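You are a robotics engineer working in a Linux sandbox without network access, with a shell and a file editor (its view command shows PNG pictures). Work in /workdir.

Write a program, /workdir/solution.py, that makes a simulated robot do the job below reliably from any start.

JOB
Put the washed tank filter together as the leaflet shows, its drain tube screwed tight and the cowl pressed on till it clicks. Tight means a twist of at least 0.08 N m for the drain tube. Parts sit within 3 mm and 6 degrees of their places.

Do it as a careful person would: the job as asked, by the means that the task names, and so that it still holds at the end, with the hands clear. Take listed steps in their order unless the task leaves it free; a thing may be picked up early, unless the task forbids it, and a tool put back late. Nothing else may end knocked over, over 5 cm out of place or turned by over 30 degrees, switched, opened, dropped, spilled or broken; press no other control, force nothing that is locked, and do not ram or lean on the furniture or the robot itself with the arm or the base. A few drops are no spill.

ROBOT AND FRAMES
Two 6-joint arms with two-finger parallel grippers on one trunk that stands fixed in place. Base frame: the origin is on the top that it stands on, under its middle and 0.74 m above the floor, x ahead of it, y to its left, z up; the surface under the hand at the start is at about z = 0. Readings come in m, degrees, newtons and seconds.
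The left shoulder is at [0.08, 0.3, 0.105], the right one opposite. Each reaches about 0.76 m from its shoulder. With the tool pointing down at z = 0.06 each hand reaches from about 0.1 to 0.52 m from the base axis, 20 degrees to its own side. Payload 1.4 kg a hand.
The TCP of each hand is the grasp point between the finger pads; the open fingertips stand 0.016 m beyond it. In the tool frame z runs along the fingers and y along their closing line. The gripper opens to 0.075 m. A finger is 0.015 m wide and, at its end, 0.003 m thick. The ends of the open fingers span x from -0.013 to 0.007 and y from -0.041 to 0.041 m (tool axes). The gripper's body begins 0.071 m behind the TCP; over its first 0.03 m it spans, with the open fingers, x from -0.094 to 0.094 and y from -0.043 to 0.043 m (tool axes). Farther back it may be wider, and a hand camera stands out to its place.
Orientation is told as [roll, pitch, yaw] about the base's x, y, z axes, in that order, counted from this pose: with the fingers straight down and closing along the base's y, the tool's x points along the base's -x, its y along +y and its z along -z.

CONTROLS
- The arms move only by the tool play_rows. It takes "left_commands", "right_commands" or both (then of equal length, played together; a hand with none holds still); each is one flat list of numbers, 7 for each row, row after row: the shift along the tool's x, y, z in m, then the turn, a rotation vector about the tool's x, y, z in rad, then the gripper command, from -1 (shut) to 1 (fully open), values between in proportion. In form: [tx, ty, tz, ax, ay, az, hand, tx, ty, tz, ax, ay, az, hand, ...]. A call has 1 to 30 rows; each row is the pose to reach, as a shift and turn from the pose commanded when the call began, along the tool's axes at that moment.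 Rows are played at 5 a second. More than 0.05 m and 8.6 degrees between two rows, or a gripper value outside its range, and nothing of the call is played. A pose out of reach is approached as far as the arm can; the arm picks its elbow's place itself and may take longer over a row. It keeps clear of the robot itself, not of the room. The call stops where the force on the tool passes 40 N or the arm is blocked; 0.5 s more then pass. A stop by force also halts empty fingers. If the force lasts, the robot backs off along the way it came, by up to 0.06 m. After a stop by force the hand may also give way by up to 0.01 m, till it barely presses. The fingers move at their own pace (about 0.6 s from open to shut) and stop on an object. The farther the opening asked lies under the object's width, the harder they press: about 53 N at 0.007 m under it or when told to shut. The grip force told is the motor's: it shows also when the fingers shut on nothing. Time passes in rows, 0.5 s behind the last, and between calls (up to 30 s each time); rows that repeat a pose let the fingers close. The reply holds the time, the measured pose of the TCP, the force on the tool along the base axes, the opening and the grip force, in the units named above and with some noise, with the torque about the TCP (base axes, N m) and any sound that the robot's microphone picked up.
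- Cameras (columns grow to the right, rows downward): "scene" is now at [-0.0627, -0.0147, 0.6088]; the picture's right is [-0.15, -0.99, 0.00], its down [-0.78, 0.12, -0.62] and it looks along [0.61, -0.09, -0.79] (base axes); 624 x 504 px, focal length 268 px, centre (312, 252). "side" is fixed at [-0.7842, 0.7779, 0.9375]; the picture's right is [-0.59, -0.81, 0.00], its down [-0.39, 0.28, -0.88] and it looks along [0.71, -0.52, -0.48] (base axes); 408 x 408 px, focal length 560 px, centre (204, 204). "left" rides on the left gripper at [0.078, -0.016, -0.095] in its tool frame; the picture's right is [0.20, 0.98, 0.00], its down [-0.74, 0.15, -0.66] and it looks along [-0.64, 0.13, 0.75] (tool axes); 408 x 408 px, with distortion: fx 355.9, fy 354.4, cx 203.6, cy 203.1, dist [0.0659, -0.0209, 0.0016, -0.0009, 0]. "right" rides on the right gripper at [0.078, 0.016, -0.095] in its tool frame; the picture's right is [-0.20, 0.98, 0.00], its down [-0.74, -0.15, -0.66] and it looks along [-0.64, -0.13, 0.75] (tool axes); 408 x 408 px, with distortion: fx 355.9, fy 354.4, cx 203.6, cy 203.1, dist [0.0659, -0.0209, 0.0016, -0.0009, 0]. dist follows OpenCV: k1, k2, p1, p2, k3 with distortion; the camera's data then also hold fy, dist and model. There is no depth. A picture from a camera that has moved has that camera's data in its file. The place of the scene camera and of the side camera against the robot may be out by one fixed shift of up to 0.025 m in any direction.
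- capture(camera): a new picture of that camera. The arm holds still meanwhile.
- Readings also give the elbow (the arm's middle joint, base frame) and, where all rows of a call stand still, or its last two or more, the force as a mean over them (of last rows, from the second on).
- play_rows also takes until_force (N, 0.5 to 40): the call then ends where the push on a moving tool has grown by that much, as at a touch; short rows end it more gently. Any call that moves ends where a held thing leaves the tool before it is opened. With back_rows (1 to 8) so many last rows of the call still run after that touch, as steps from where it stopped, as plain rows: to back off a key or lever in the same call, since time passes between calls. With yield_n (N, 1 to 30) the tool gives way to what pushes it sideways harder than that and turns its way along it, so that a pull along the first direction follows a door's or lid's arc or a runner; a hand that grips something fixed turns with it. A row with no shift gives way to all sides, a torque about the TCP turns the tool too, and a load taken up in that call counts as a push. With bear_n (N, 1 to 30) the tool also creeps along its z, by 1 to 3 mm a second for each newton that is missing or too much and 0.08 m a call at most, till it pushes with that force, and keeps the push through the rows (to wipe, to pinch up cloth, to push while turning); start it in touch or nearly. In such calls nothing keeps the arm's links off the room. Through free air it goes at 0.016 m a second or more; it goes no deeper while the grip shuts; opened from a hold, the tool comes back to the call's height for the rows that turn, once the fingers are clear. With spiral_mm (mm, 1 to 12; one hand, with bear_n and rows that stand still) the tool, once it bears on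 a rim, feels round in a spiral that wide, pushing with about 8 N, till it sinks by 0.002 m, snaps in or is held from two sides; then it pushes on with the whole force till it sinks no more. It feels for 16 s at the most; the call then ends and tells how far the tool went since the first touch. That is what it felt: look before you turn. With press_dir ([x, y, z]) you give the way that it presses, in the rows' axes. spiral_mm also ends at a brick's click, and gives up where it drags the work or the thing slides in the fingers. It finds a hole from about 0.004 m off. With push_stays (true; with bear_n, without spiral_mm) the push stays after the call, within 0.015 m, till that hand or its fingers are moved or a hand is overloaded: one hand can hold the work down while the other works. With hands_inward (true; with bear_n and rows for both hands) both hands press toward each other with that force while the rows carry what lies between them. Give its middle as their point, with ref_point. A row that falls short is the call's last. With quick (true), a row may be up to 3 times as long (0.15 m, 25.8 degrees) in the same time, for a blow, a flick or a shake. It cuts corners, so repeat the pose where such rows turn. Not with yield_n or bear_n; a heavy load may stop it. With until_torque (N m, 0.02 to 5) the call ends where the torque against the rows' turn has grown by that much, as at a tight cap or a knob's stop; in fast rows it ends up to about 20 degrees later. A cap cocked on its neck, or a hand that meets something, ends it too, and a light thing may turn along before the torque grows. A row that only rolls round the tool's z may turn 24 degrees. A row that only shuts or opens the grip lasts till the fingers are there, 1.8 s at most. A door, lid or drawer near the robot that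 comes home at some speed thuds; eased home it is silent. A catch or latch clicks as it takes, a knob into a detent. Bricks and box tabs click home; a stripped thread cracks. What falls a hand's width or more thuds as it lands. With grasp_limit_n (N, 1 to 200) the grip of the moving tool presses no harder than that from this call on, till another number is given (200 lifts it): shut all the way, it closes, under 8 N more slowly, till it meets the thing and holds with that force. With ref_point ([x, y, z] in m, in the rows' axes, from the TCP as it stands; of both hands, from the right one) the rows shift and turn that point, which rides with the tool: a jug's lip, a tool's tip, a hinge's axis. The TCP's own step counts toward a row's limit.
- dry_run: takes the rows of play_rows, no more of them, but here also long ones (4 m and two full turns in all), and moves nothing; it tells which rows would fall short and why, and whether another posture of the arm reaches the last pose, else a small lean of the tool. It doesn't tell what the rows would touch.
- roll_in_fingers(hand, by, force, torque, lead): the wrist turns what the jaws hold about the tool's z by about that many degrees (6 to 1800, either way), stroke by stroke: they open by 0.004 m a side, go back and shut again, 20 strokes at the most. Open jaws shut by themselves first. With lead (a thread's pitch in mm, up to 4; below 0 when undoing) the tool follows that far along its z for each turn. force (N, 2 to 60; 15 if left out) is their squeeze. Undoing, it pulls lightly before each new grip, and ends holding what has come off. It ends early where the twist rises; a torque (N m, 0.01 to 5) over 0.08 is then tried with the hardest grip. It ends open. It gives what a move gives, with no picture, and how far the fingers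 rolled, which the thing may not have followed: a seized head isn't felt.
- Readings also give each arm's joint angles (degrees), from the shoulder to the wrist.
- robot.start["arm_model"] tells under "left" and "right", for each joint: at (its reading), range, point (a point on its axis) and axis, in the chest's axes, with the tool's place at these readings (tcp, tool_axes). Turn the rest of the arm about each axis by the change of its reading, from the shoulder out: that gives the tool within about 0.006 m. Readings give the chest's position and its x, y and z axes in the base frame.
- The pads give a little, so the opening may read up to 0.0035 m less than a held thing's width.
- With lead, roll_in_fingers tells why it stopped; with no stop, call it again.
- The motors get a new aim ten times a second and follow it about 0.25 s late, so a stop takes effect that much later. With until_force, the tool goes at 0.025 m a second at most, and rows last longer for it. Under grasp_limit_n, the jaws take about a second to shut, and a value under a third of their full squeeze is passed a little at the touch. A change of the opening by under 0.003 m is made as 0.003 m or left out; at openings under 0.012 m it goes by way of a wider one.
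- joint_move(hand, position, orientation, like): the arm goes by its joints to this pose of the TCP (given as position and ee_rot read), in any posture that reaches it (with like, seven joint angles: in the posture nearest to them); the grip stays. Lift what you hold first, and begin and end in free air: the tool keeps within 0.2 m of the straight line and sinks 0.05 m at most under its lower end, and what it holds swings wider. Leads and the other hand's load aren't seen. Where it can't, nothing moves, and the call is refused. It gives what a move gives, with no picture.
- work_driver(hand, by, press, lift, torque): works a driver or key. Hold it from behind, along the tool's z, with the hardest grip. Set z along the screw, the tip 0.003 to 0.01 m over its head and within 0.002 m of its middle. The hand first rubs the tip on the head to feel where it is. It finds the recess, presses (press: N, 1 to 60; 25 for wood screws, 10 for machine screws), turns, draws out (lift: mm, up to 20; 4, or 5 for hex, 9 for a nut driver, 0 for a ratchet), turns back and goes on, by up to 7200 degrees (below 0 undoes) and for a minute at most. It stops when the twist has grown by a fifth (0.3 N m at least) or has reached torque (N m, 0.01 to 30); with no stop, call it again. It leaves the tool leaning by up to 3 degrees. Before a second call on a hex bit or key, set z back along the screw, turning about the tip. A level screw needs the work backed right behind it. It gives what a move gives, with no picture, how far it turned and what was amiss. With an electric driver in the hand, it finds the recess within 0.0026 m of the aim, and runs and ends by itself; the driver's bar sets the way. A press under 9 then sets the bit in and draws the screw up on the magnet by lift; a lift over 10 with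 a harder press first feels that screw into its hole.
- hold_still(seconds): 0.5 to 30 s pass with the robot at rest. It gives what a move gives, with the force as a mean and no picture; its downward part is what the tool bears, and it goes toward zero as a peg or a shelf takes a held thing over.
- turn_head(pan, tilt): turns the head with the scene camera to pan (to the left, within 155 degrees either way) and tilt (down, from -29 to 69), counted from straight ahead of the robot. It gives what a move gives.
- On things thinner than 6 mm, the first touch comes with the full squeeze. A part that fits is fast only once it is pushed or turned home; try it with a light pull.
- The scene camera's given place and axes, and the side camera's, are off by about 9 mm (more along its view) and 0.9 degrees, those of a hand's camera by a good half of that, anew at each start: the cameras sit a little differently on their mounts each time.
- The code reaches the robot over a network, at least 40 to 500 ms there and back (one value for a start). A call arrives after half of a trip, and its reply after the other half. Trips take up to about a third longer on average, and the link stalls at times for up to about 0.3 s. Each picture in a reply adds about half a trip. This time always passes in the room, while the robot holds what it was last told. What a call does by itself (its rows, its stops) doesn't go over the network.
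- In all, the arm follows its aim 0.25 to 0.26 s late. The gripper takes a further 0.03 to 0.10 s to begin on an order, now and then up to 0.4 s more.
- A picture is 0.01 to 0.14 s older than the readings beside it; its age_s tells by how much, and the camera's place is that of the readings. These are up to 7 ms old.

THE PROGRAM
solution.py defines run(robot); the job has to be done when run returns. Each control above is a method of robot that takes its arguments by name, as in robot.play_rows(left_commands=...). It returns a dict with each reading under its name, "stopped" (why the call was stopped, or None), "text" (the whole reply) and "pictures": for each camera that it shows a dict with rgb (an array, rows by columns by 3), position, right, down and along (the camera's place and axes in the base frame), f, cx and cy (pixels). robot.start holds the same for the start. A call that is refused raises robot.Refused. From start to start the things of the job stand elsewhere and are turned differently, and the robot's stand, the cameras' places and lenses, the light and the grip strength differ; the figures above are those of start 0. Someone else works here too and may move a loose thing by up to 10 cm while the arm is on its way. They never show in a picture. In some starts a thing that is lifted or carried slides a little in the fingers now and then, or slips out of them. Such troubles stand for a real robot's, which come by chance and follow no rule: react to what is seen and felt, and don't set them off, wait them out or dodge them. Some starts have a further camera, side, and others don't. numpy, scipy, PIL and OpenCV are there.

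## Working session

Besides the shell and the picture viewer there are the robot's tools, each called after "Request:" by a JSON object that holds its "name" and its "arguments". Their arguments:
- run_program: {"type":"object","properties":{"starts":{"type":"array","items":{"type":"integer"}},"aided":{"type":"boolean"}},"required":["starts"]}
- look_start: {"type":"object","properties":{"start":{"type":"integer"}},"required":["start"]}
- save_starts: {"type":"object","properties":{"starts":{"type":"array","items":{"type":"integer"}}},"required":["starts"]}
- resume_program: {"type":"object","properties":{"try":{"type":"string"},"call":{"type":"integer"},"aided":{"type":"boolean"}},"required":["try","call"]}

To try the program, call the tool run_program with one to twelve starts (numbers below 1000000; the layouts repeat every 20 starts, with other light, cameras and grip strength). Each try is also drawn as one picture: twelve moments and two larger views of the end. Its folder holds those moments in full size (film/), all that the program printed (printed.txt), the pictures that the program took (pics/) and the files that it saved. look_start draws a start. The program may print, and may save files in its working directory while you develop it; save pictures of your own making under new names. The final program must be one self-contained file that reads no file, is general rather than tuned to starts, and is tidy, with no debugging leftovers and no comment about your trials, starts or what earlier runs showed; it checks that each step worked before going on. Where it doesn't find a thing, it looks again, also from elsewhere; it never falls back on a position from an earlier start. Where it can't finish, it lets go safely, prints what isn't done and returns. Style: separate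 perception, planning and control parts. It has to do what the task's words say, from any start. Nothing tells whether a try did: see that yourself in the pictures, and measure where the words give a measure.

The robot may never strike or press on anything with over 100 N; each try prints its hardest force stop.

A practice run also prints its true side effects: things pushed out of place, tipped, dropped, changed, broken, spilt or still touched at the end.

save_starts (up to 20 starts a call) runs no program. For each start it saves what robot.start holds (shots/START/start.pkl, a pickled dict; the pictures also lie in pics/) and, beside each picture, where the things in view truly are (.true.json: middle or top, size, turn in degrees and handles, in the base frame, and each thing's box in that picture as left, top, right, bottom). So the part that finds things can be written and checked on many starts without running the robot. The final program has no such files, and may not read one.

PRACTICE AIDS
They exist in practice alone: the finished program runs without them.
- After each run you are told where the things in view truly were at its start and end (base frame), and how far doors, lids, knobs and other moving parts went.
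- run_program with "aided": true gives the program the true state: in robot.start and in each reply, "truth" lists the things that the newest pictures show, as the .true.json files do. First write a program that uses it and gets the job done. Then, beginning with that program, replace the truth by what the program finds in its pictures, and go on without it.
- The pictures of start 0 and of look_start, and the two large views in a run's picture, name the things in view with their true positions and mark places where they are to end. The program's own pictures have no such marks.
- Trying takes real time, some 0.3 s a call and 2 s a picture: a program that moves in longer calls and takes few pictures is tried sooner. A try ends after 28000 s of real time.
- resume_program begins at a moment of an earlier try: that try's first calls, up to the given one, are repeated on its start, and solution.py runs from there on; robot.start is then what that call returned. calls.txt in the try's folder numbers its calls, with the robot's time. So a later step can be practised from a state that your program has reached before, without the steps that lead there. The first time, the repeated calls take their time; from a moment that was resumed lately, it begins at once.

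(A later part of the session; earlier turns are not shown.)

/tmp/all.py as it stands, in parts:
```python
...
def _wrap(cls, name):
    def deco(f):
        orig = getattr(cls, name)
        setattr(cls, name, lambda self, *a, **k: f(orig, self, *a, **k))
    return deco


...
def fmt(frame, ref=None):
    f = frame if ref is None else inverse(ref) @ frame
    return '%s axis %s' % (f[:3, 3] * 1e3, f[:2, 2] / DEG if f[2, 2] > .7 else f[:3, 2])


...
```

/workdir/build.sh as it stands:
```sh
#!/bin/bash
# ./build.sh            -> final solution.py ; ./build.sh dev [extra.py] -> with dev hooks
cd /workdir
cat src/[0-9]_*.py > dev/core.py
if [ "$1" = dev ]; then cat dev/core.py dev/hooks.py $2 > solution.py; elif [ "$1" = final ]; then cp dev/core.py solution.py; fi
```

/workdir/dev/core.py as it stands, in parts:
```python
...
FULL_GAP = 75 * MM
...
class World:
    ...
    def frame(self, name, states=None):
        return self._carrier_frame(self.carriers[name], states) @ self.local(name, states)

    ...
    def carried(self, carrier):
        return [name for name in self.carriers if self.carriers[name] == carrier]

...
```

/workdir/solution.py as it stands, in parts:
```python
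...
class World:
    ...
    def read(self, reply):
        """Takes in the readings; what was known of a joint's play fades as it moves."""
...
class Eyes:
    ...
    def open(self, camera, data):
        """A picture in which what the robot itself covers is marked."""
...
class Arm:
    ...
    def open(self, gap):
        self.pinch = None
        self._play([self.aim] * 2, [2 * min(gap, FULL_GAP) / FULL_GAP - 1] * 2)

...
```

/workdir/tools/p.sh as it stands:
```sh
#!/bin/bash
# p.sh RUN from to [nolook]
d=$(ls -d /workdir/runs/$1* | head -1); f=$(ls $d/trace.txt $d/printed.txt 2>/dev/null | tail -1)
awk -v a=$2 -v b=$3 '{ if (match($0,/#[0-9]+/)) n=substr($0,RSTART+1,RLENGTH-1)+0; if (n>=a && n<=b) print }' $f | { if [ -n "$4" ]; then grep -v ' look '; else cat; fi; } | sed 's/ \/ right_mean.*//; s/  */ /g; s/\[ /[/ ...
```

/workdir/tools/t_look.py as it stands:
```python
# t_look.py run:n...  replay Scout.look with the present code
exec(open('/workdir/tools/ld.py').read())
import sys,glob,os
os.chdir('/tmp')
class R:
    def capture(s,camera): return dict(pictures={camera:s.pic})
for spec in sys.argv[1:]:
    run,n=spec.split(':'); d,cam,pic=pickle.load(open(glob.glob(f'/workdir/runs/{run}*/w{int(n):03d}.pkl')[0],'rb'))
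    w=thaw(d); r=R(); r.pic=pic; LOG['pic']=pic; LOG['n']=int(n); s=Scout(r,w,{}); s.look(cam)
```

View /tmp/s.png

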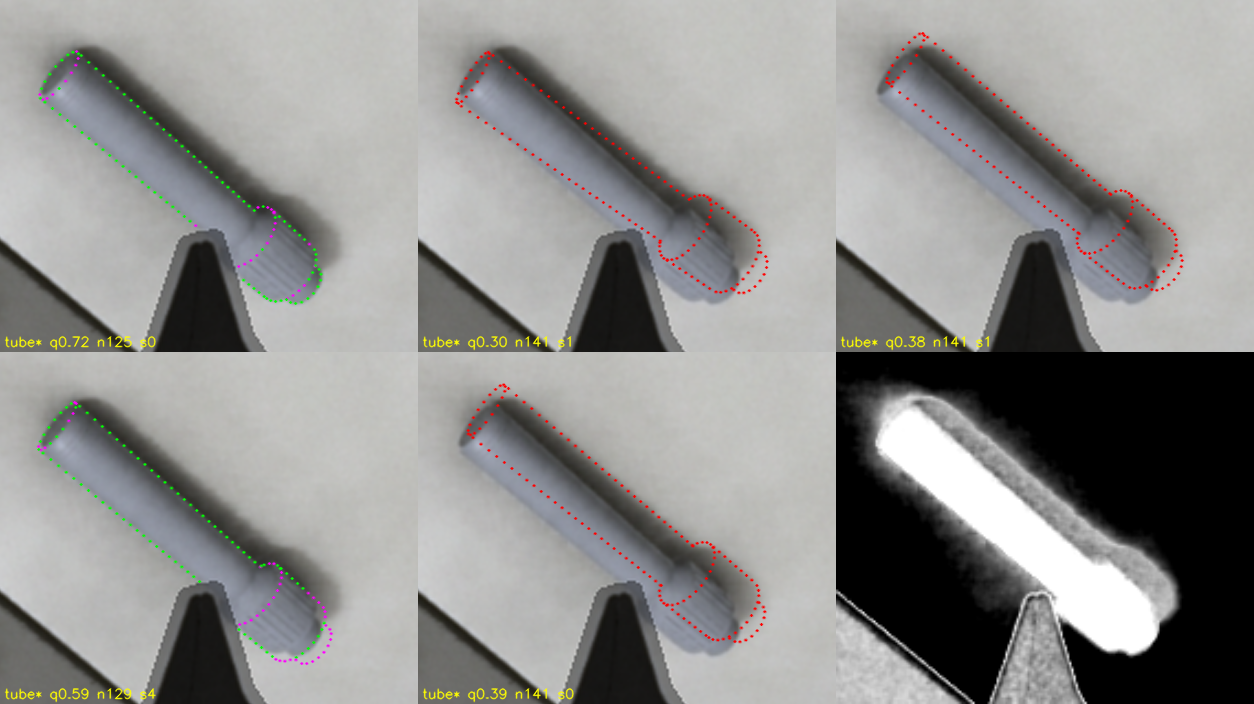

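```bash
cd /workdir && cat tools/t_scene.py | head -30; sed -i 's/grid(/table_grid(w,/' tools/t_look.py; cat > dev/drop.py <<'E'
# dev only: lets parts fall in mid-carry, to practise the recovery
DROP = dict(rng=None, seen=set(), left=None)


@_wrap(Job, 'pick')
def _(orig, self, name, grasp):
    if DROP['rng'] is None: DROP['rng'] = np.random.default_rng(int(abs(self.world.joints['left'].sum() + self.world.frame('sump')[0, 3]) * 1e7) % 100000)
    DROP['left'] = int(DROP['rng'].integers(3, 22)) if name not in DROP['seen'] and DROP['rng'].random() < 0.5 else None
    DROP['seen'].add(name)
    return orig(self, name, grasp)


@_wrap(Arm, '_play')
def _(orig, self, aims, grips=None, **k):
    if DROP['left'] is not None and grips is None and self.pinch is not None and self.world.carried(self.hand):
        if DROP['left'] < len(aims) - 1:
            n, DROP['left'] = DROP['left'], None
            name = self.world.carried(self.hand)[0]
            orig(self, aims[:n + 2], [-1.0] * n + [min(1, 2 * (self.gap + .012) / FULL_GAP - 1)] * 2)
            print('Setback: (injected drop of the %s from %s)' % (name, fmt(self.world.frame(name))))
            return orig(self, [self.aim] * 6, [-1.0] * 6)
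        DROP['left'] -= len(aims)
    return orig(self, aims, grips, **k)
E
(python3 tools/t_scene.py 0 1 2 3 4 5 6 7 8 9 21 27 > /tmp/p1.txt 2>&1 & python3 tools/t_scene.py 12 13 16 18 19 32 33 36 38 39 30 34 > /tmp/p2.txt 2>&1; wait); cat /tmp/p1.txt /tmp/p2.txt | cut -c1-150 | grep -i 'tube\|error' | head -30
```

```text
exec(open('/workdir/tools/ld.py').read())
import sys
ims=[]; DBG['quiet']=True
class R:
    def capture(s,camera): return dict(pictures={camera:s.start['pictures'][camera]})
    def turn_head(s,**k): pass
os.chdir('/tmp')
for s in map(int,sys.argv[1:]):
    st=pickle.load(open(f'/workdir/shots/{s}/start.pkl','rb')); w=World(st); r=R(); r.start=st; LOG['pic']=None; sc=Scout(r,w,{}); sc.park=lambda *a:None; t=time.time()
    sc.take_stock(); p=sc.picture
    if s<20: pickle.dump(freeze(w),open(f'/workdir/dev/world{s}.pkl','wb'))
    c=p.project(apply(inverse(w.camera(p)),w.frame('board')[:3,3]+[0.02,.08,0])) if w.knows('board') else np.array([300,250])
    im,tx=overlay(p,1.8,(c[0]-105,c[1]-70,c[0]+105,c[1]+90)); ims.append(im); print(s,re.sub(r'\* | s0| n\d+','',tx),fmt(w.frame('tube'),w.frame('board')) if w.knows('tube') else None,'%.1fs'%(time.time()-t),flush=True)
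sheet(ims,5)
0 boardq0.76 | sumpq0.62 | sealq0.95 | basketq0.84 | cowlq0.88 | meshq0.60 | tubeq0.60 [56.75 62.59  8.  ] axis [-0.01  0.03] 3.1s
1 boardq0.79 | sumpq0.64 | sealq0.96 | basketq0.82 | cowlq0.81 | meshq0.57 | tubeq0.73 [35.83 -6.35 17.69] axis [-0.35  0.93  0.08] 4.9s
2 boardq0.75 | sumpq0.69 | sealq0.96 | basketq0.85 | cowlq0.89 | meshq0.56 | tubeq0.66 [57.68 62.05  8.01] axis [-0.02 -0.12] 3.6s
3 boardq0.73 | sumpq0.59 | sealq0.94 | basketq0.78 | cowlq0.85 | meshq0.45 | tubeq0.52 [56.85 61.87  7.99] axis [-0.02 -0.17] 3.2s
4 boardq0.75 | sumpq0.63 | sealq0.93 | basketq0.81 | cowlq0.84 | meshq0.48 | tubeq0.55 [57.39 62.07  8.  ] axis [-0.01 -0.17] 3.1s
5 boardq0.74 | sumpq0.62 | sealq0.94 | basketq0.84 | cowlq0.86 | meshq0.49 | tubeq0.62 [57.11 62.01  8.  ] axis [-0.01 -0.  ] 3.4s
6 boardq0.74 | sumpq0.64 | sealq0.92 | basketq0.84 | cowlq0.87 | meshq0.53 | tubeq0.60 [58.48 62.28  8.01] axis [-0.01 -0.05] 3.5s
7 boardq0.79 | sumpq0.64 | sealq0.94 | basketq0.83 | cowlq0.85 | meshq0.53 | tubeq0.71 [110.79 -12.1   17.63] axis [-0.82  0.57  0.08] 5.3s
8 boardq0.72 | sumpq0.60 | sealq0.91 | basketq0.82 | cowlq0.80 | meshq0.48 | tubeq0.59 [55.84 62.98  7.99] axis [ 0.01 -0.03] 3.0s
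9 boardq0.76 | sumpq0.63 | sealq0.93 | basketq0.85 | cowlq0.82 | meshq0.61 | tubeq0.52 [62.45 62.96  8.01] axis [ 0.02 -0.05] 3.2s
21 boardq0.79 | sumpq0.64 | sealq0.92 | basketq0.82 | cowlq0.75 | meshq0.57 | tubeq0.71 [36.29 -6.69 17.56] axis [-0.35  0.93  0.08] 5.3s
27 boardq0.76 | sumpq0.62 | sealq0.93 | basketq0.86 | cowlq0.85 | meshq0.49 | tubeq0.66 [111.66 -11.44  17.93] axis [-0.82  0.57  0.07] 5.3s
12 boardq0.75 | sumpq0.68 | sealq0.92 | basketq0.82 | cowlq0.78 | meshq0.45 | tubeq0.68 [  8.62 124.61  17.62] axis [ 0.25 -0.97  0.05] 5.3s
13 boardq0.75 | sumpq0.62 | sealq0.90 | basketq0.83 | cowlq0.86 | meshq0.52 | tubeq0.72 [ 1.75 80.1  18.1 ] axis [ 0.69 -0.72  0.06] 5.4s
16 boardq0.77 | sumpq0.59 | sealq0.89 | basketq0.85 | cowlq0.72 | meshq0.42 | tubeq0.58 [ 4.75 42.9  18.  ] axis [ 0.92 -0.4   0.03] 5.2s
18 boardq0.79 | sumpq0.72 | sealq0.96 | basketq0.87 | cowlq0.86 | meshq0.60 | tubeq0.72 [64.45 10.47 18.54] axis [-0.65  0.76  0.07] 5.0s
19 boardq0.78 | sumpq0.68 | sealq0.94 | basketq0.83 | cowlq0.70 | meshq0.48 | tubeq0.66 [ -9.24 135.95  18.41] axis [ 0.31 -0.95  0.07] 5.3s
32 boardq0.70 | sumpq0.65 | sealq0.92 | basketq0.85 | cowlq0.74 | meshq0.50 | tubeq0.62 [  8.44 125.41  18.8 ] axis [ 0.24 -0.97  0.06] 5.0s
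33 boardq0.80 | sumpq0.66 | sealq0.92 | basketq0.88 | cowlq0.85 | meshq0.51 | tubeq0.69 [ 1.49 80.17 17.94] axis [ 0.69 -0.72  0.06] 5.1s
36 boardq0.82 | sumpq0.69 | sealq0.95 | basketq0.85 | cowlq0.76 | meshq0.57 | tubeq0.60 [ 1.06 44.19 18.11] axis [ 0.91 -0.41  0.05] 5.2s
38 boardq0.76 | sumpq0.64 | sealq0.93 | basketq0.87 | cowlq0.86 | meshq0.55 | tubeq0.71 [64.45 10.43 18.24] axis [-0.65  0.75  0.07] 5.3s
39 boardq0.78 | sumpq0.63 | sealq0.93 | basketq0.81 | cowlq0.74 | meshq0.47 | tubeq0.70 [ -8.73 135.76  17.91] axis [ 0.32 -0.95  0.06] 4.9s
30 boardq0.68 | sumpq0.65 | sealq0.89 | basketq0.76 | cowlq0.86 | meshq0.52 | tubeq0.57 [61.47 62.23  8.  ] axis [ 0.01 -0.08] 3.0s
34 boardq0.69 | sumpq0.62 | sealq0.95 | basketq0.85 | cowlq0.86 | meshq0.53 | tubeq0.65 [58.4  61.96  8.  ] axis [ 0.02 -0.16] 3.1s
```

```bash
cd /workdir && ./build.sh dev dev/drop.py && python3 -c "import ast;ast.parse(open('solution.py').read())"
```

```text
(no output)
```

Request:
{"name": "run_program", "arguments": {"starts": [81,67,60,62,63,64,65,66,68,69,74,73]}}

```text
start 81: the program ran to its end; ended at 1211 s after 543 calls; force stops 0; side effects: none; picture: runs/028_start81/film.png
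truly, at the start (base frame, m): 
truly, at the end (base frame, m): 
#79 Setback: (injected drop of the mesh from [181.16 180.39  36.73] axis [ 0.2  -0.01])
#106 Setback: the basket is not where it was
#321 == #321 nip -> 0.23
#337 Setback: (injected drop of the cowl from [175.67  71.1  161.63] axis [  1.02 -20.29])
#337 Setback: the part slipped out of the fingers
#355 Setback: no hand can take the cowl where it is and bring it to its place
#383 Setback: the cowl is not where it was
#402 Setback: the cowl is not where it was
#421 Setback: the cowl is not where it was
#434 Setback: no hand can take the cowl where it is and bring it to its place
#448 Setback: no hand can take the cowl where it is and bring it to its place
#462 Setback: no hand can take the cowl where it is and bring it to its place
#479 Setback: the cowl is not where it was
#492 Setback: no hand can take the cowl where it is and bring it to its place
#512 Setback: the cowl is not where it was
#525 Setback: no hand can take the cowl where it is and bring it to its place
#539 Setback: no hand can take the cowl where it is and bring it to its place
#543 Not done: the cowl.
#543 == end #543 looks 168  1358s
basket [1.2, -1.7, 51.7] mesh [0.4, -1.4, 22.5] tube [-0.1, -0.3, 14.2]

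start 67: the program ran to its end; ended at 679 s after 399 calls; force stops 0; side effects: none; picture: runs/028_start67/film.png
truly, at the start (base frame, m): 
truly, at the end (base frame, m): 
#119 Setback: (injected drop of the basket from [340.9   96.76 114.5 ] axis [0.95 0.79])
#119 Setback: the part slipped out of the fingers
#187 Setback: (injected drop of the tube from [386.68  -5.67 106.79] axis [-21.81  23.21])
#187 Setback: the part slipped out of the fingers
#209 Setback: something holds the left hand back
#332 == #332 nip -> 0.28
#348 Setback: (injected drop of the cowl from [342.28 -70.1   69.57] axis [ 0.96 -0.25])
#348 Setback: the part slipped out of the fingers
#399 The tank filter is together.
#399 == end #399 looks 131  869s
mesh [-0.9, -0.4, 22.5] basket [-1.6, 0.7, 51.7] tube [-0.7, -0.0, 14.8] cowl [1.5, -0.4, 139.9]

start 60: the program ran to its end; ended at 1162 s after 545 calls; force stops 0; side effects: none; picture: runs/028_start60/film.png
truly, at the start (base frame, m): 
truly, at the end (base frame, m): 
#87 Setback: (injected drop of the mesh from [297.95 -55.34 151.65] axis [-9.09  9.43])
#87 Setback: the part slipped out of the fingers
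#179 Setback: (injected drop of the basket from [327.64 132.91 113.82] axis [-0.03 -0.05])
#179 Setback: the part slipped out of the fingers
#266 Setback: (injected drop of the tube from [331.04 129.24 126.47] axis [-0.23  0.19])
#266 Setback: the part slipped out of the fingers
#360 Setback: the tube is not where it was
#438 Setback: something holds the left hand back
#501 Setback: the mesh is not where it was
#525 Setback: the left arm was at the end of its reach
#528 Setback: the left arm was at the end of its reach
#530 Setback: the left arm was at the end of its reach
#532 Setback: the left arm was at the end of its reach
#534 Setback: the left arm was at the end of its reach
#536 Setback: the left arm was at the end of its reach
#538 Setback: the left arm was at the end of its reach
#540 Setback: the left arm was at the end of its reach
#542 Setback: the left arm was at the end of its reach
#545 Not done: the mesh, the basket, the tube, the cowl.
#545 == end #545 looks 200  1258s
basket [1.1, -0.2, 51.5] tube [5.4, -2.4, 24.3]

start 62: the program ran to its end; ended at 632 s after 410 calls; force stops 0; side effects: none; picture: runs/028_start62/film.png
truly, at the start (base frame, m): sump seal middle [0.223, -0.03, 0.013], turned 90.0 degrees; mesh filter middle [0.325, -0.132, 0.043], turned 90.0 degrees; crumb basket middle [0.223, -0.132, 0.034], turned 90.0 degrees; drain tube middle [0.333, -0.018, 0.077], turned 90.0 degrees; tube cowl middle [0.275, -0.075, 0.021], turned 90.0 degrees; filter sump middle [0.275, 0.13, 0.014], turned -90.0 degrees; leaflet middle [0.543, 0.07, 0.133], turned -86.0 degrees; blue filter board middle [0.275, -0.08, 0.014], turned -90.0 degrees; flush cap middle [0.338, 0.6, 0.017], turned 90.0 degrees; wash jet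 middle [0.276, 0.6, 0.023], turned 90.0 degrees; wash jet middle [0.214, 0.6, 0.023], turned 90.0 degrees; flush cap middle [0.338, 0.66, 0.017], turned 90.0 degrees; blue jet board middle [0.245, 0.63, 0.01], turned -90.0 degrees; wash jet middle [0.276, 0.66, 0.023], turned 90.0 degrees; wash jet middle [0.152, 0.6, 0.023], turned 90.0 degrees; drive jet middle [0.214, 0.66, 0.023], turned 90.0 degrees
truly, at the end (base frame, m): 
#112 Setback: (injected drop of the basket from [234.69 -37.16  91.86] axis [5.11 0.6 ])
#112 Setback: the part slipped out of the fingers
#214 Setback: (injected drop of the tube from [256.27 136.59 125.93] axis [0.17 0.4 ])
#214 Setback: the part slipped out of the fingers
#373 == #373 nip -> 0.26
#410 The tank filter is together.
#410 == end #410 looks 136  870s
cowl [0.6, 0.2, 141.5] mesh [-1.5, -0.3, 24.0] basket [-0.4, -0.7, 53.1] tube [-0.6, 0.7, 15.3]

start 63: the program ran to its end; ended at 506 s after 327 calls; force stops 0; side effects: none; picture: runs/028_start63/film.png
truly, at the start (base frame, m): 
truly, at the end (base frame, m): 
#14 Setback: the seal is not where it was
#99 Setback: (injected drop of the mesh from [289.47 -18.35 153.74] axis [-10.05   9.74])
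#99 Setback: the part slipped out of the fingers
#292 == #292 nip -> 0.3
#327 The tank filter is together.
#327 == end #327 looks 106  681s
basket [1.0, 0.1, 52.7] cowl [2.4, 0.0, 140.9] tube [-0.6, 0.3, 16.8] mesh [-0.6, 0.7, 24.6]

start 64: the program ran to its end; ended at 681 s after 425 calls; force stops 0; side effects: none; picture: runs/028_start64/film.png
truly, at the start (base frame, m): 
truly, at the end (base frame, m): 
#82 Setback: (injected drop of the mesh from [292.44 -22.26 154.13] axis [-11.32  11.04])
#82 Setback: the part slipped out of the fingers
#150 Setback: (injected drop of the basket from [302.61  46.37 137.7 ] axis [8.81 5.57])
#150 Setback: the part slipped out of the fingers
#206 Setback: (injected drop of the tube from [391.72 -17.4   43.14] axis [0.37 0.79])
#206 Setback: the part slipped out of the fingers
#341 == #341 nip -> 0.14
#354 == #354 nip -> 0.27
#360 Setback: the cowl is not where it was
#425 The tank filter is together.
#425 == end #425 looks 135  859s
mesh [-0.8, 0.2, 23.4] basket [-0.2, 0.3, 51.9] tube [-1.2, -0.7, 14.2] cowl [1.0, 1.3, 140.4]

start 65: the program ran to its end; ended at 800 s after 462 calls; force stops 0; side effects: none; picture: runs/028_start65/film.png
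truly, at the start (base frame, m): 
truly, at the end (base frame, m): 
#20 Setback: (injected drop of the seal from [254.12  -7.89  94.36] axis [-11.62   4.14])
#20 Setback: the part slipped out of the fingers
#50 Setback: the part slipped out of the fingers
#138 Setback: (injected drop of the mesh from [283.14 -21.82 154.19] axis [-13.74   9.25])
#138 Setback: the part slipped out of the fingers
#190 Setback: the basket is not where it was
#249 Setback: (injected drop of the tube from [365.88  36.34  93.14] axis [-5.23 -3.58])
#249 Setback: the part slipped out of the fingers
#268 Setback: the tube is not where it was
#283 Setback: the tube is not where it was
#412 == #412 nip -> 0.12
#424 == #424 nip -> 0.18
#462 The tank filter is together.
#462 == end #462 looks 150  959s
basket [-0.2, -0.8, 52.2] cowl [0.9, 0.4, 140.8] mesh [0.1, 0.3, 24.1] tube [-0.3, -0.0, 14.2]

start 66: the program crashed; ended at 364 s after 208 calls; force stops 0; side effects: tf tube is still touched; picture: runs/028_start66/film.png
truly, at the start (base frame, m): 
truly, at the end (base frame, m): 
s else seat)
    ~~~~~~~~^^^^^^^^^^^^^^^^^^^^^^^^^^^^^^^^^^^^^
  File "solution.py", line 2058, in <lambda>
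    setattr(cls, name, lambda self, *a, **k: f(orig, self, *a, **k))
                                             ~^^^^^^^^^^^^^^^^^^^^^
  File "solution.py", line 2227, in _
    out = orig(self, *a, **k)
  File "solution.py", line 1863, in put
    arm.travel(tool_for(raised([*seat().mouths, seat().frame][0], HOVER)))
    ~~~~~~~~~~^^^^^^^^^^^^^^^^^^^^^^^^^^^^^^^^^^^^^^^^^^^^^^^^^^^^^^^^^^^^
  File "solution.py", line 2058, in <lambda>
    setattr(cls, name, lambda self, *a, **k: f(orig, self, *a, **k))
                                             ~^^^^^^^^^^^^^^^^^^^^^
  File "solution.py", line 2190, in _
    try: out = orig(self, *a, **k)
               ~~~~^^^^^^^^^^^^^^^
  File "solution.py", line 1557, in travel
    self._follow(start + np.outer(shares, posture - start))
    ~~~~~~~~~~~~^^^^^^^^^^^^^^^^^^^^^^^^^^^^^^^^^^^^^^^^^^^
  File "solution.py", line 1533, in _follow
    arrived = all(self._play(rows[i:i + 30], **options) for i in range(0, len(rows), 30))
  File "solution.py", line 1533, in <genexpr>
    arrived = all(self._play(rows[i:i + 30], **options) for i in range(0, len(rows), 30))
                  ~~~~~~~~~~^^^^^^^^^^^^^^^^^^^^^^^^^^^
  File "solution.py", line 2058, in <lambda>
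    setattr(cls, name, lambda self, *a, **k: f(orig, self, *a, **k))
                                             ~^^^^^^^^^^^^^^^^^^^^^
  File "solution.py", line 2290, in _
    orig(self, aims[:n + 2], [-1.0] * n + [min(1, 2 * (self.gap + .012) / FULL_GAP - 1)] * 2)
    ~~~~^^^^^^^^^^^^^^^^^^^^^^^^^^^^^^^^^^^^^^^^^^^^^^^^^^^^^^^^^^^^^^^^^^^^^^^^^^^^^^^^^^^^^
  File "solution.py", line 2058, in <lambda>
    setattr(cls, name, lambda self, *a, **k: f(orig, self, *a, **k))
                                             ~^^^^^^^^^^^^^^^^^^^^^
  File "solution.py", line 2179, in _
    out = orig(self, aims, grips, **k)
  File "solution.py", line 1497, in _play
    rows = np.c_[difference(steps, np.eye(4)), grips]
           ~~~~~^^^^^^^^^^^^^^^^^^^^^^^^^^^^^^^^^^^^^
    res = self.concatenate(tuple(objs), axis=axis)
ValueError: all the input array dimensions except for the concatenation axis must match exactly, but along dimension 0, the array at index 0 has size 1 and the array at index 1 has size 2

start 68: the program ran to its end; ended at 853 s after 490 calls; force stops 1, the hardest at 90 N; side effects: tf cowl is still touched; picture: runs/028_start68/film.png
truly, at the start (base frame, m): 
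truly, at the end (base frame, m): sump seal middle [0.325, 0.13, 0.017], turned 97.0 degrees; mesh filter middle [0.326, 0.129, 0.057], turned 116.0 degrees; crumb basket middle [0.326, 0.131, 0.078], turned 93.0 degrees; drain tube middle [0.325, 0.13, 0.084], turned 104.0 degrees; tube cowl middle [0.325, 0.13, 0.154], turned -164.0 degrees; filter sump middle [0.325, 0.13, 0.014], turned -90.0 degrees; blue filter board middle [0.325, -0.08, 0.014], turned -90.0 degrees; leaflet middle [0.603, 0.107, 0.133], turned -92.0 degrees; wash jet middle [0.264, 0.6, 0.023], turned 90.0 degrees; wash jet middle [0.202, 0.6, 0.023], turned 90.0 degrees; wash jet middle [0.326, 0.6, 0.023], turned 90.0 degrees; flush cap middle [0.388, 0.6, 0.017], turned 90.0 degrees; blue jet board middle [0.295, 0.63, 0.01], turned -90.0 degrees; drive jet middle [0.264, 0.66, 0.023], turned 90.0 degrees; drive jet middle [0.202, 0.66, 0.023], turned 90.0 degrees; wash jet middle [0.326, 0.66, 0.023], turned 90.0 degrees
#12 Setback: the seal is not where it was
#129 Setback: (injected drop of the basket from [ 279.58 -102.77   61.7 ] axis [-1.09 -0.22])
#129 Setback: the part slipped out of the fingers
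#298 Setback: the tube doesn't go into its opening
#416 == #416 nip -> 0.31
#434 Setback: (injected drop of the cowl from [321.26 129.57 173.73] axis [-0.29  0.08])
#434 Setback: the part slipped out of the fingers
#477 Setback: row 1 steps farther than a row can; nothing moved
#478 Setback: row 1 steps farther than a row can; nothing moved
#479 Setback: row 1 steps farther than a row can; nothing moved
#480 Setback: row 1 steps farther than a row can; nothing moved
#481 Setback: row 1 steps farther than a row can; nothing moved
#482 Setback: row 1 steps farther than a row can; nothing moved
#483 Setback: row 1 steps farther than a row can; nothing moved
#484 Setback: row 1 steps farther than a row can; nothing moved
#485 Setback: row 1 steps farther than a row can; nothing moved
#486 Setback: row 1 steps farther than a row can; nothing moved
#487 Setback: row 1 steps farther than a row can; nothing moved
#487 Setback: row 1 steps farther than a row can; nothing moved
#487 Setback: row 1 steps farther than a row can; nothing moved
#487 Not done: the cowl.
#490 == end #490 looks 140  1213s
mesh [-2.0, -0.7, 22.9] tube [-1.5, 0.3, 14.6] basket [-0.3, 1.2, 52.4]

start 69: the program ran to its end; ended at 604 s after 385 calls; force stops 0; side effects: none; picture: runs/028_start69/film.png
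truly, at the start (base frame, m): 
truly, at the end (base frame, m): 
#83 Setback: the sump is not where it was
#91 Setback: something holds the left hand back
#160 Setback: (injected drop of the basket from [ 271.33 -111.88   60.56] axis [1.71 0.95])
#160 Setback: the part slipped out of the fingers
#225 Setback: (injected drop of the tube from [357.5   80.01 136.8 ] axis [-10.54  -7.32])
#225 Setback: the part slipped out of the fingers
#350 == #350 nip -> 0.41000000000000003
#385 The tank filter is together.
#385 == end #385 looks 130  814s
cowl [1.3, 0.2, 140.9] mesh [0.1, -0.0, 24.7] basket [-1.4, 0.3, 52.6] tube [-0.4, 0.3, 16.7]

start 74: the program ran to its end; ended at 529 s after 350 calls; force stops 0; side effects: none; picture: runs/028_start74/film.png
truly, at the start (base frame, m): 
truly, at the end (base frame, m): 
#73 Setback: (injected drop of the mesh from [323.74 -58.71  42.01] axis [ 0.51 -0.34])
#76 Setback: the mesh is not where it was
#85 Setback: something holds the left hand back
#149 Setback: (injected drop of the basket from [271.56  49.91  90.22] axis [-1.67  3.47])
#149 Setback: the part slipped out of the fingers
#315 == #315 nip -> 0.35
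#350 The tank filter is together.
#350 == end #350 looks 115  728s
cowl [1.0, 0.2, 141.4] tube [-0.9, 0.6, 15.3] mesh [0.0, 1.6, 24.1] basket [-0.9, 0.8, 53.1]

start 73: the program ran to its end; ended at 667 s after 363 calls; force stops 0; side effects: none; picture: runs/028_start73/film.png
truly, at the start (base frame, m): 
truly, at the end (base frame, m): 
#83 Setback: (injected drop of the mesh from [ 355.25 -110.14   43.25] axis [-0.56  0.11])
#91 Setback: something holds the left hand back
#102 Setback: something holds the left hand back
#331 == #331 nip -> 0.16999999999999998
#363 The tank filter is together.
#363 == end #363 looks 117  919s
basket [-0.3, -0.5, 52.3] cowl [1.8, -0.3, 140.5] tube [-0.6, 0.2, 17.0] mesh [-0.4, 0.9, 23.2]
```

```bash
cd /workdir && sed -i 's/if DROP\[.left.\] < len(aims) - 1:/if max(DROP["left"], 0) < len(aims) - 1:/; s/n, DROP\[.left.\] = DROP\[.left.\], None/n, DROP["left"] = max(DROP["left"], 0), None/' dev/drop.py; W=210 tools/p.sh 028_start68 430 478 | grep -v 'mesh on sump\|basket on sump\|tube on sump' | head -80
```

```text
 #430 look left corr [-0.04 -0.02 0.05]: board q0.76 n192 s1 | cowl q0.88 n94 s0
 cowl on sump [57.61 -196.15 7.2] axis [0.25 -0.1] in hand [1.97 0.06 22.19] axis [-0.43 0. -0.9]
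 #431 left move(1) at [374.47 -58.53 60.6] miss [-0.04 0.29 -2.57 0.12 0.15 -0.06] F [-4.4, 4.2, -2.0] Tz 0.0 gap 33.1 31.6
 #432 look left corr [-0.12 -0.2 0.12]: board q0.70 n126 s1 | cowl q0.90 n104 s0
 cowl on sump [57.5 -196.2 39.61] axis [0.37 -0.24] in hand [1.82 0.1 22.39] axis [-0.43 0. -0.9]
== #432 put cowl (1101s)
 #434 play_rows {} -> STOP None | HEARD thud
Setback: (injected drop of the cowl from [321.26 129.57 173.73] axis [-0.29 0.08])
Setback: the part slipped out of the fingers
== #435 recover (1110s)
 #436 left open(1) at [314.45 133.96 194.63] F [-0.1, -0.6, 0.3] Tz 0.04 gap 0.0 32.3
 #437 left move(1) at [295.13 146.4 244.21] miss [0.87 0.16 -0.08 0.06 -0.06 -0.03] F [-4.6, 2.3, -7.0] Tz 0.06 gap 0.0 32.9
 #438 left travel(1) at [257.86 339.92 191.35] miss [1.93 -1.66 1.35 -0.16 -0.09 -0.55] F [1.3, 0.4, 1.1] Tz -0.01 gap 0.0 33.0
 #439 look scene corr None: board q0.89 n123 s0 | basket q0.83 n79 s0 | sump q0.50 n132 s0 | tube!(0.46) q0.57 n60 s1 | mesh q0.45 n40 s0
 #440 left open(1) at [257.54 340.96 191.34] F [-0.4, -0.9, -0.5] Tz 0.01 gap 74.9 0.0
 #441 left travel(1) at [247.9 170.08 186.12] miss [0.42 1.47 -0.88 0.25 0.22 0.64] F [-0.4, 1.1, 0.2] Tz 0.01 gap 74.9 0.0
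 #442 look left corr [-1.3 -0.37 -0.33]: basket q0.81 n149 s2 | sump q0.50 n169 s7 | board!(0.55) q0.86 n50 s1 | tube q0.65 n99 s5 | mesh q0.55 n60 s2
== #442 locate cowl (1119s)
 #443 left travel(1) at [257.68 341.2 189.25] miss [1.75 -0.38 -0.75 -0.14 -0.49 -0.47] F [1.1, -0.7, 0.3] Tz -0.01 gap 74.9 0.1
 #444 look scene corr None: board q0.84 n123 s16 | basket q0.82 n79 s0 | sump q0.50 n131 s0 | tube q0.57 n60 s0 | mesh q0.49 n37 s0
 #444 find cowl up,ly,in,st,pe in scene span 0.13 -> q0.78 [261.87 98.18 26.88] axis [0.84 -0.54 0.01] (0.6s)
 #445 left travel(1) at [206.93 121.28 124.32] miss [0.51 0.76 -0.01 -0.14 0.16 0.35] F [1.9, -4.2, 2.1] Tz 0.04 gap 74.9 0.1
 #446 find tube st in left span 0.01 -> q0.00 (0.1s)
 #446 look left corr [-0.84 0.26 -0.72]: basket q0.64 n78 s0 | board q0.86 n101 s6 | sump q0.58 n220 s11 | cowl q0.82 n77 s3 | mesh!(0.63) q0.73 n54 s0 | tube q0.49 n43 s1
 #446 find cowl up,ly,in,st,pe in left span 0.04 -> q0.91 [262.54 96.1 28.47] axis [0.85 -0.53 -0.01] (0.6s)
 #447 left travel(1) at [218.18 80.69 137.27] miss [-1.16 -0.98 0.59 0.13 -0.2 0.12] F [-0.3, 0.2, -1.2] Tz -0.03 gap 74.9 0.1
 #448 look left corr [0.58 0.16 0.84]: basket q0.68 n102 s3 | sump q0.55 n199 s5 | board q0.85 n38 s0 | cowl q0.72 n89 s1 | tube q0.58 n82 s5 | mesh q0.71 n63 s2
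== #448 fit cowl (1130s)
 #449 look scene corr None: board q0.86 n108 s1
GRASP cowl lying right cost 9.9 tilt 80 h 9 q [51. 25. 99. 38. -13. 84.] home 0.1s
 #450 left travel(1) at [256.46 341.96 190.91] miss [0.53 0.38 0.91 -0.14 0.04 0.1] F [1.9, -1.3, 1.2] Tz 0.06 gap 74.9 0.0
 #451 right open(1) at [256.29 -341.45 189.16] F [-0.2, 0.0, 0.2] Tz -0.01 gap 51.3 0.0
 #452 right travel(1) at [270.53 66.96 90.34] miss [1.43 -0.79 0.98 0.29 0.12 -0.18] F [-1.3, -0.8, 0.9] Tz 0.0 gap 51.3 0.1
 #453 look right corr [0.02 -2.34 1.68]: basket q0.79 n138 s2 | board q0.83 n121 s12 | sump q0.52 n219 s1 | cowl q0.77 n115 s2 | mesh!(0.61) q0.72 n89 s1 | tube q0.68 n21 s4
 #454 right move(1) at [267.48 82.2 49.99] miss [-0.92 0.18 -1.45 -0.23 -0.21 -0.1] F [0.9, 1.0, 0.4] Tz 0.0 gap 51.3 0.0
 #455 look right corr [0.19 -1.57 -0.43]: sump q0.63 n203 s3 | cowl q0.79 n146 s8 | board q0.75 n40 s0 | basket q0.20 n18 s0 | mesh q0.70 n36 s4
 #456 right move(1) at [267.55 86.31 39.27] miss [-0.81 -0.64 0.9 0.16 0.12 0.08] F [-5.2, -3.5, -0.3] Tz -0.06 gap 51.3 0.1
 #457 right settle(1) at [267.83 87.51 38.97] miss [-0.53 0.56 0.6 -0.01 0.21 0.03] F [1.0, 2.2, 0.4] Tz 0.01 gap 51.3 0.1
 #458 look right corr [-0.69 -0.03 -0.05]: sump q0.65 n217 s2 | cowl q0.84 n152 s4 | board q0.69 n26 s0 | mesh q0.61 n28 s0
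 #459 right grasp(1) at [267.23 87.28 38.83] F [0.1, 0.4, -0.5] Tz -0.06 gap 32.9 31.0
 #460 look right corr [-0.12 0.07 0.08]: sump q0.58 n185 s1 | basket q0.11 n22 s1 | cowl q0.87 n86 s0 | board q0.63 n19 s0 | mesh q0.70 n38 s0
 cowl on sump [-58.85 -33.84 29.07] axis [0.84 -0.54 -0.02] in hand [8.34 -0.15 12.11] axis [-0.98 -0.01 -0.18]
 #461 right move(1) at [266.49 88.8 70.41] miss [-0.62 1.44 -3.49 -0.27 0.13 0.19] F [-4.3, -6.3, -2.0] Tz 0.04 gap 32.9 31.2
 #462 look right corr [1.14 -0.59 0.64]: basket q0.71 n115 s7 | sump q0.50 n184 s3 | board q0.65 n52 s0 | cowl q0.92 n86 s0 | mesh!(0.37) q0.75 n57 s0 | tube q0.57 n25 s2
 cowl on sump [-58.33 -33.09 61.] axis [0.84 -0.54 -0.02] in hand [8.2 -0.14 12.3] axis [-0.98 -0. -0.18]
== #462 put cowl (1155s)
 #464 right travel(2) at [310.88 123.07 185.93] miss [-0.44 1.11 0.82 0.03 -0.06 0.08] F [-0.5, 1.8, -1.3] Tz -0.02 gap 32.9 30.9
 #465 look scene corr None: basket q0.82 n34 s0 | board q0.95 n33 s0 | sump q0.49 n91 s0 | mesh q0.49 n18 s0
 #466 look right corr [-1.08 1.28 -3.79]: cowl q0.94 n86 s0 | tube q0.85 n74 s10
 cowl on sump [-3.27 3.07 171.86] axis [-0.2 0.68] in hand [8.11 -0.16 12.42] axis [-0.98 -0. -0.18]
== #466 enter cowl (1167s)
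 #467 right move(1) at [313.36 121.62 167.41] miss [1.35 -0.57 -0.49 -0.29 0.05 -0.24] F [-0.3, 1.8, 2.4] Tz -0.1 gap 32.9 31.0
 #468 look right corr [-0.23 -0.02 -0.7]: basket q0.78 n93 s6 | tube q0.78 n121 s4 | cowl q0.92 n70 s0
 cowl on sump [0.07 0.15 156.46] axis [-0.17 0.58] in hand [8.07 -0.17 12.43] axis [-0.98 -0. -0.18]
 #470 right settle(2) at [312.7 122.65 164.47] miss [0.33 0.36 -0.71 0.02 -0.11 0.13] F [-1.4, -0.5, -1.1] Tz -0.03 gap 32.9 31.2
 #471 look right corr [-0.31 0.05 -0.03]: tube q0.82 n123 s1 | cowl q0.94 n70 s0
 cowl on sump [-0.72 1.39 154.29] axis [-0.1 0.01] in hand [8.05 -0.18 12.44] axis [-0.98 -0. -0.18]
 #473 right settle(2) at [312.73 122.65 165.91] miss [0.37 0.39 0.75 -0.05 -0.02 -0.15] F [-0.5, -0.7, 0.3] Tz -0.01 gap 32.9 30.8
 #474 right move(1) at [313.23 122.84 156.45] miss [0.86 0.58 2.79 0.55 -0.37 0.03] F [2.0, 3.3, 0.3] Tz 0.0 gap 32.9 31.2
 #475 look right corr [-0.05 -0.31 -0.22]: basket q0.70 n103 s1 | tube q0.76 n100 s1 | cowl q0.93 n59 s0
 cowl on sump [0.1 1.19 146.12] axis [-0.26 -0.41] in hand [8.14 -0.2 12.35] axis [-0.98 -0.01 -0.17]
 #476 right move(1) at [313.01 123.05 154.74] miss [0.78 0.76 2.97 0.54 -0.31 0.01] F [0.1, -0.7, 0.2] Tz -0.01 gap 32.9 31.3
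 #477 play_rows {} -> STOP None | HEARD snap
 pressed: tip [-0.61 7.81 136.18] F [-2.49, -4.13, 16.54] [-2.3, -4.6, 16.5] T [-0.05, 0.06, 0.04] lag [-0.27 5.22 4.77 19.08 0.2 -0.47]
Setback: row 1 steps farther than a row can; nothing moved
== #478 recover (1196s)
Setback: row 1 steps farther than a row can; nothing moved
```

```bash
cd /workdir && ls && wc -l src/*
```

```text
build.sh
dev
pics
runs
shots
solution.py
src
start0
tools
   206 src/1_geometry.py
   228 src/2_models.py
   658 src/3_perception.py
   355 src/4_planning.py
   279 src/5_control.py
   320 src/6_job.py
  2046 total
```

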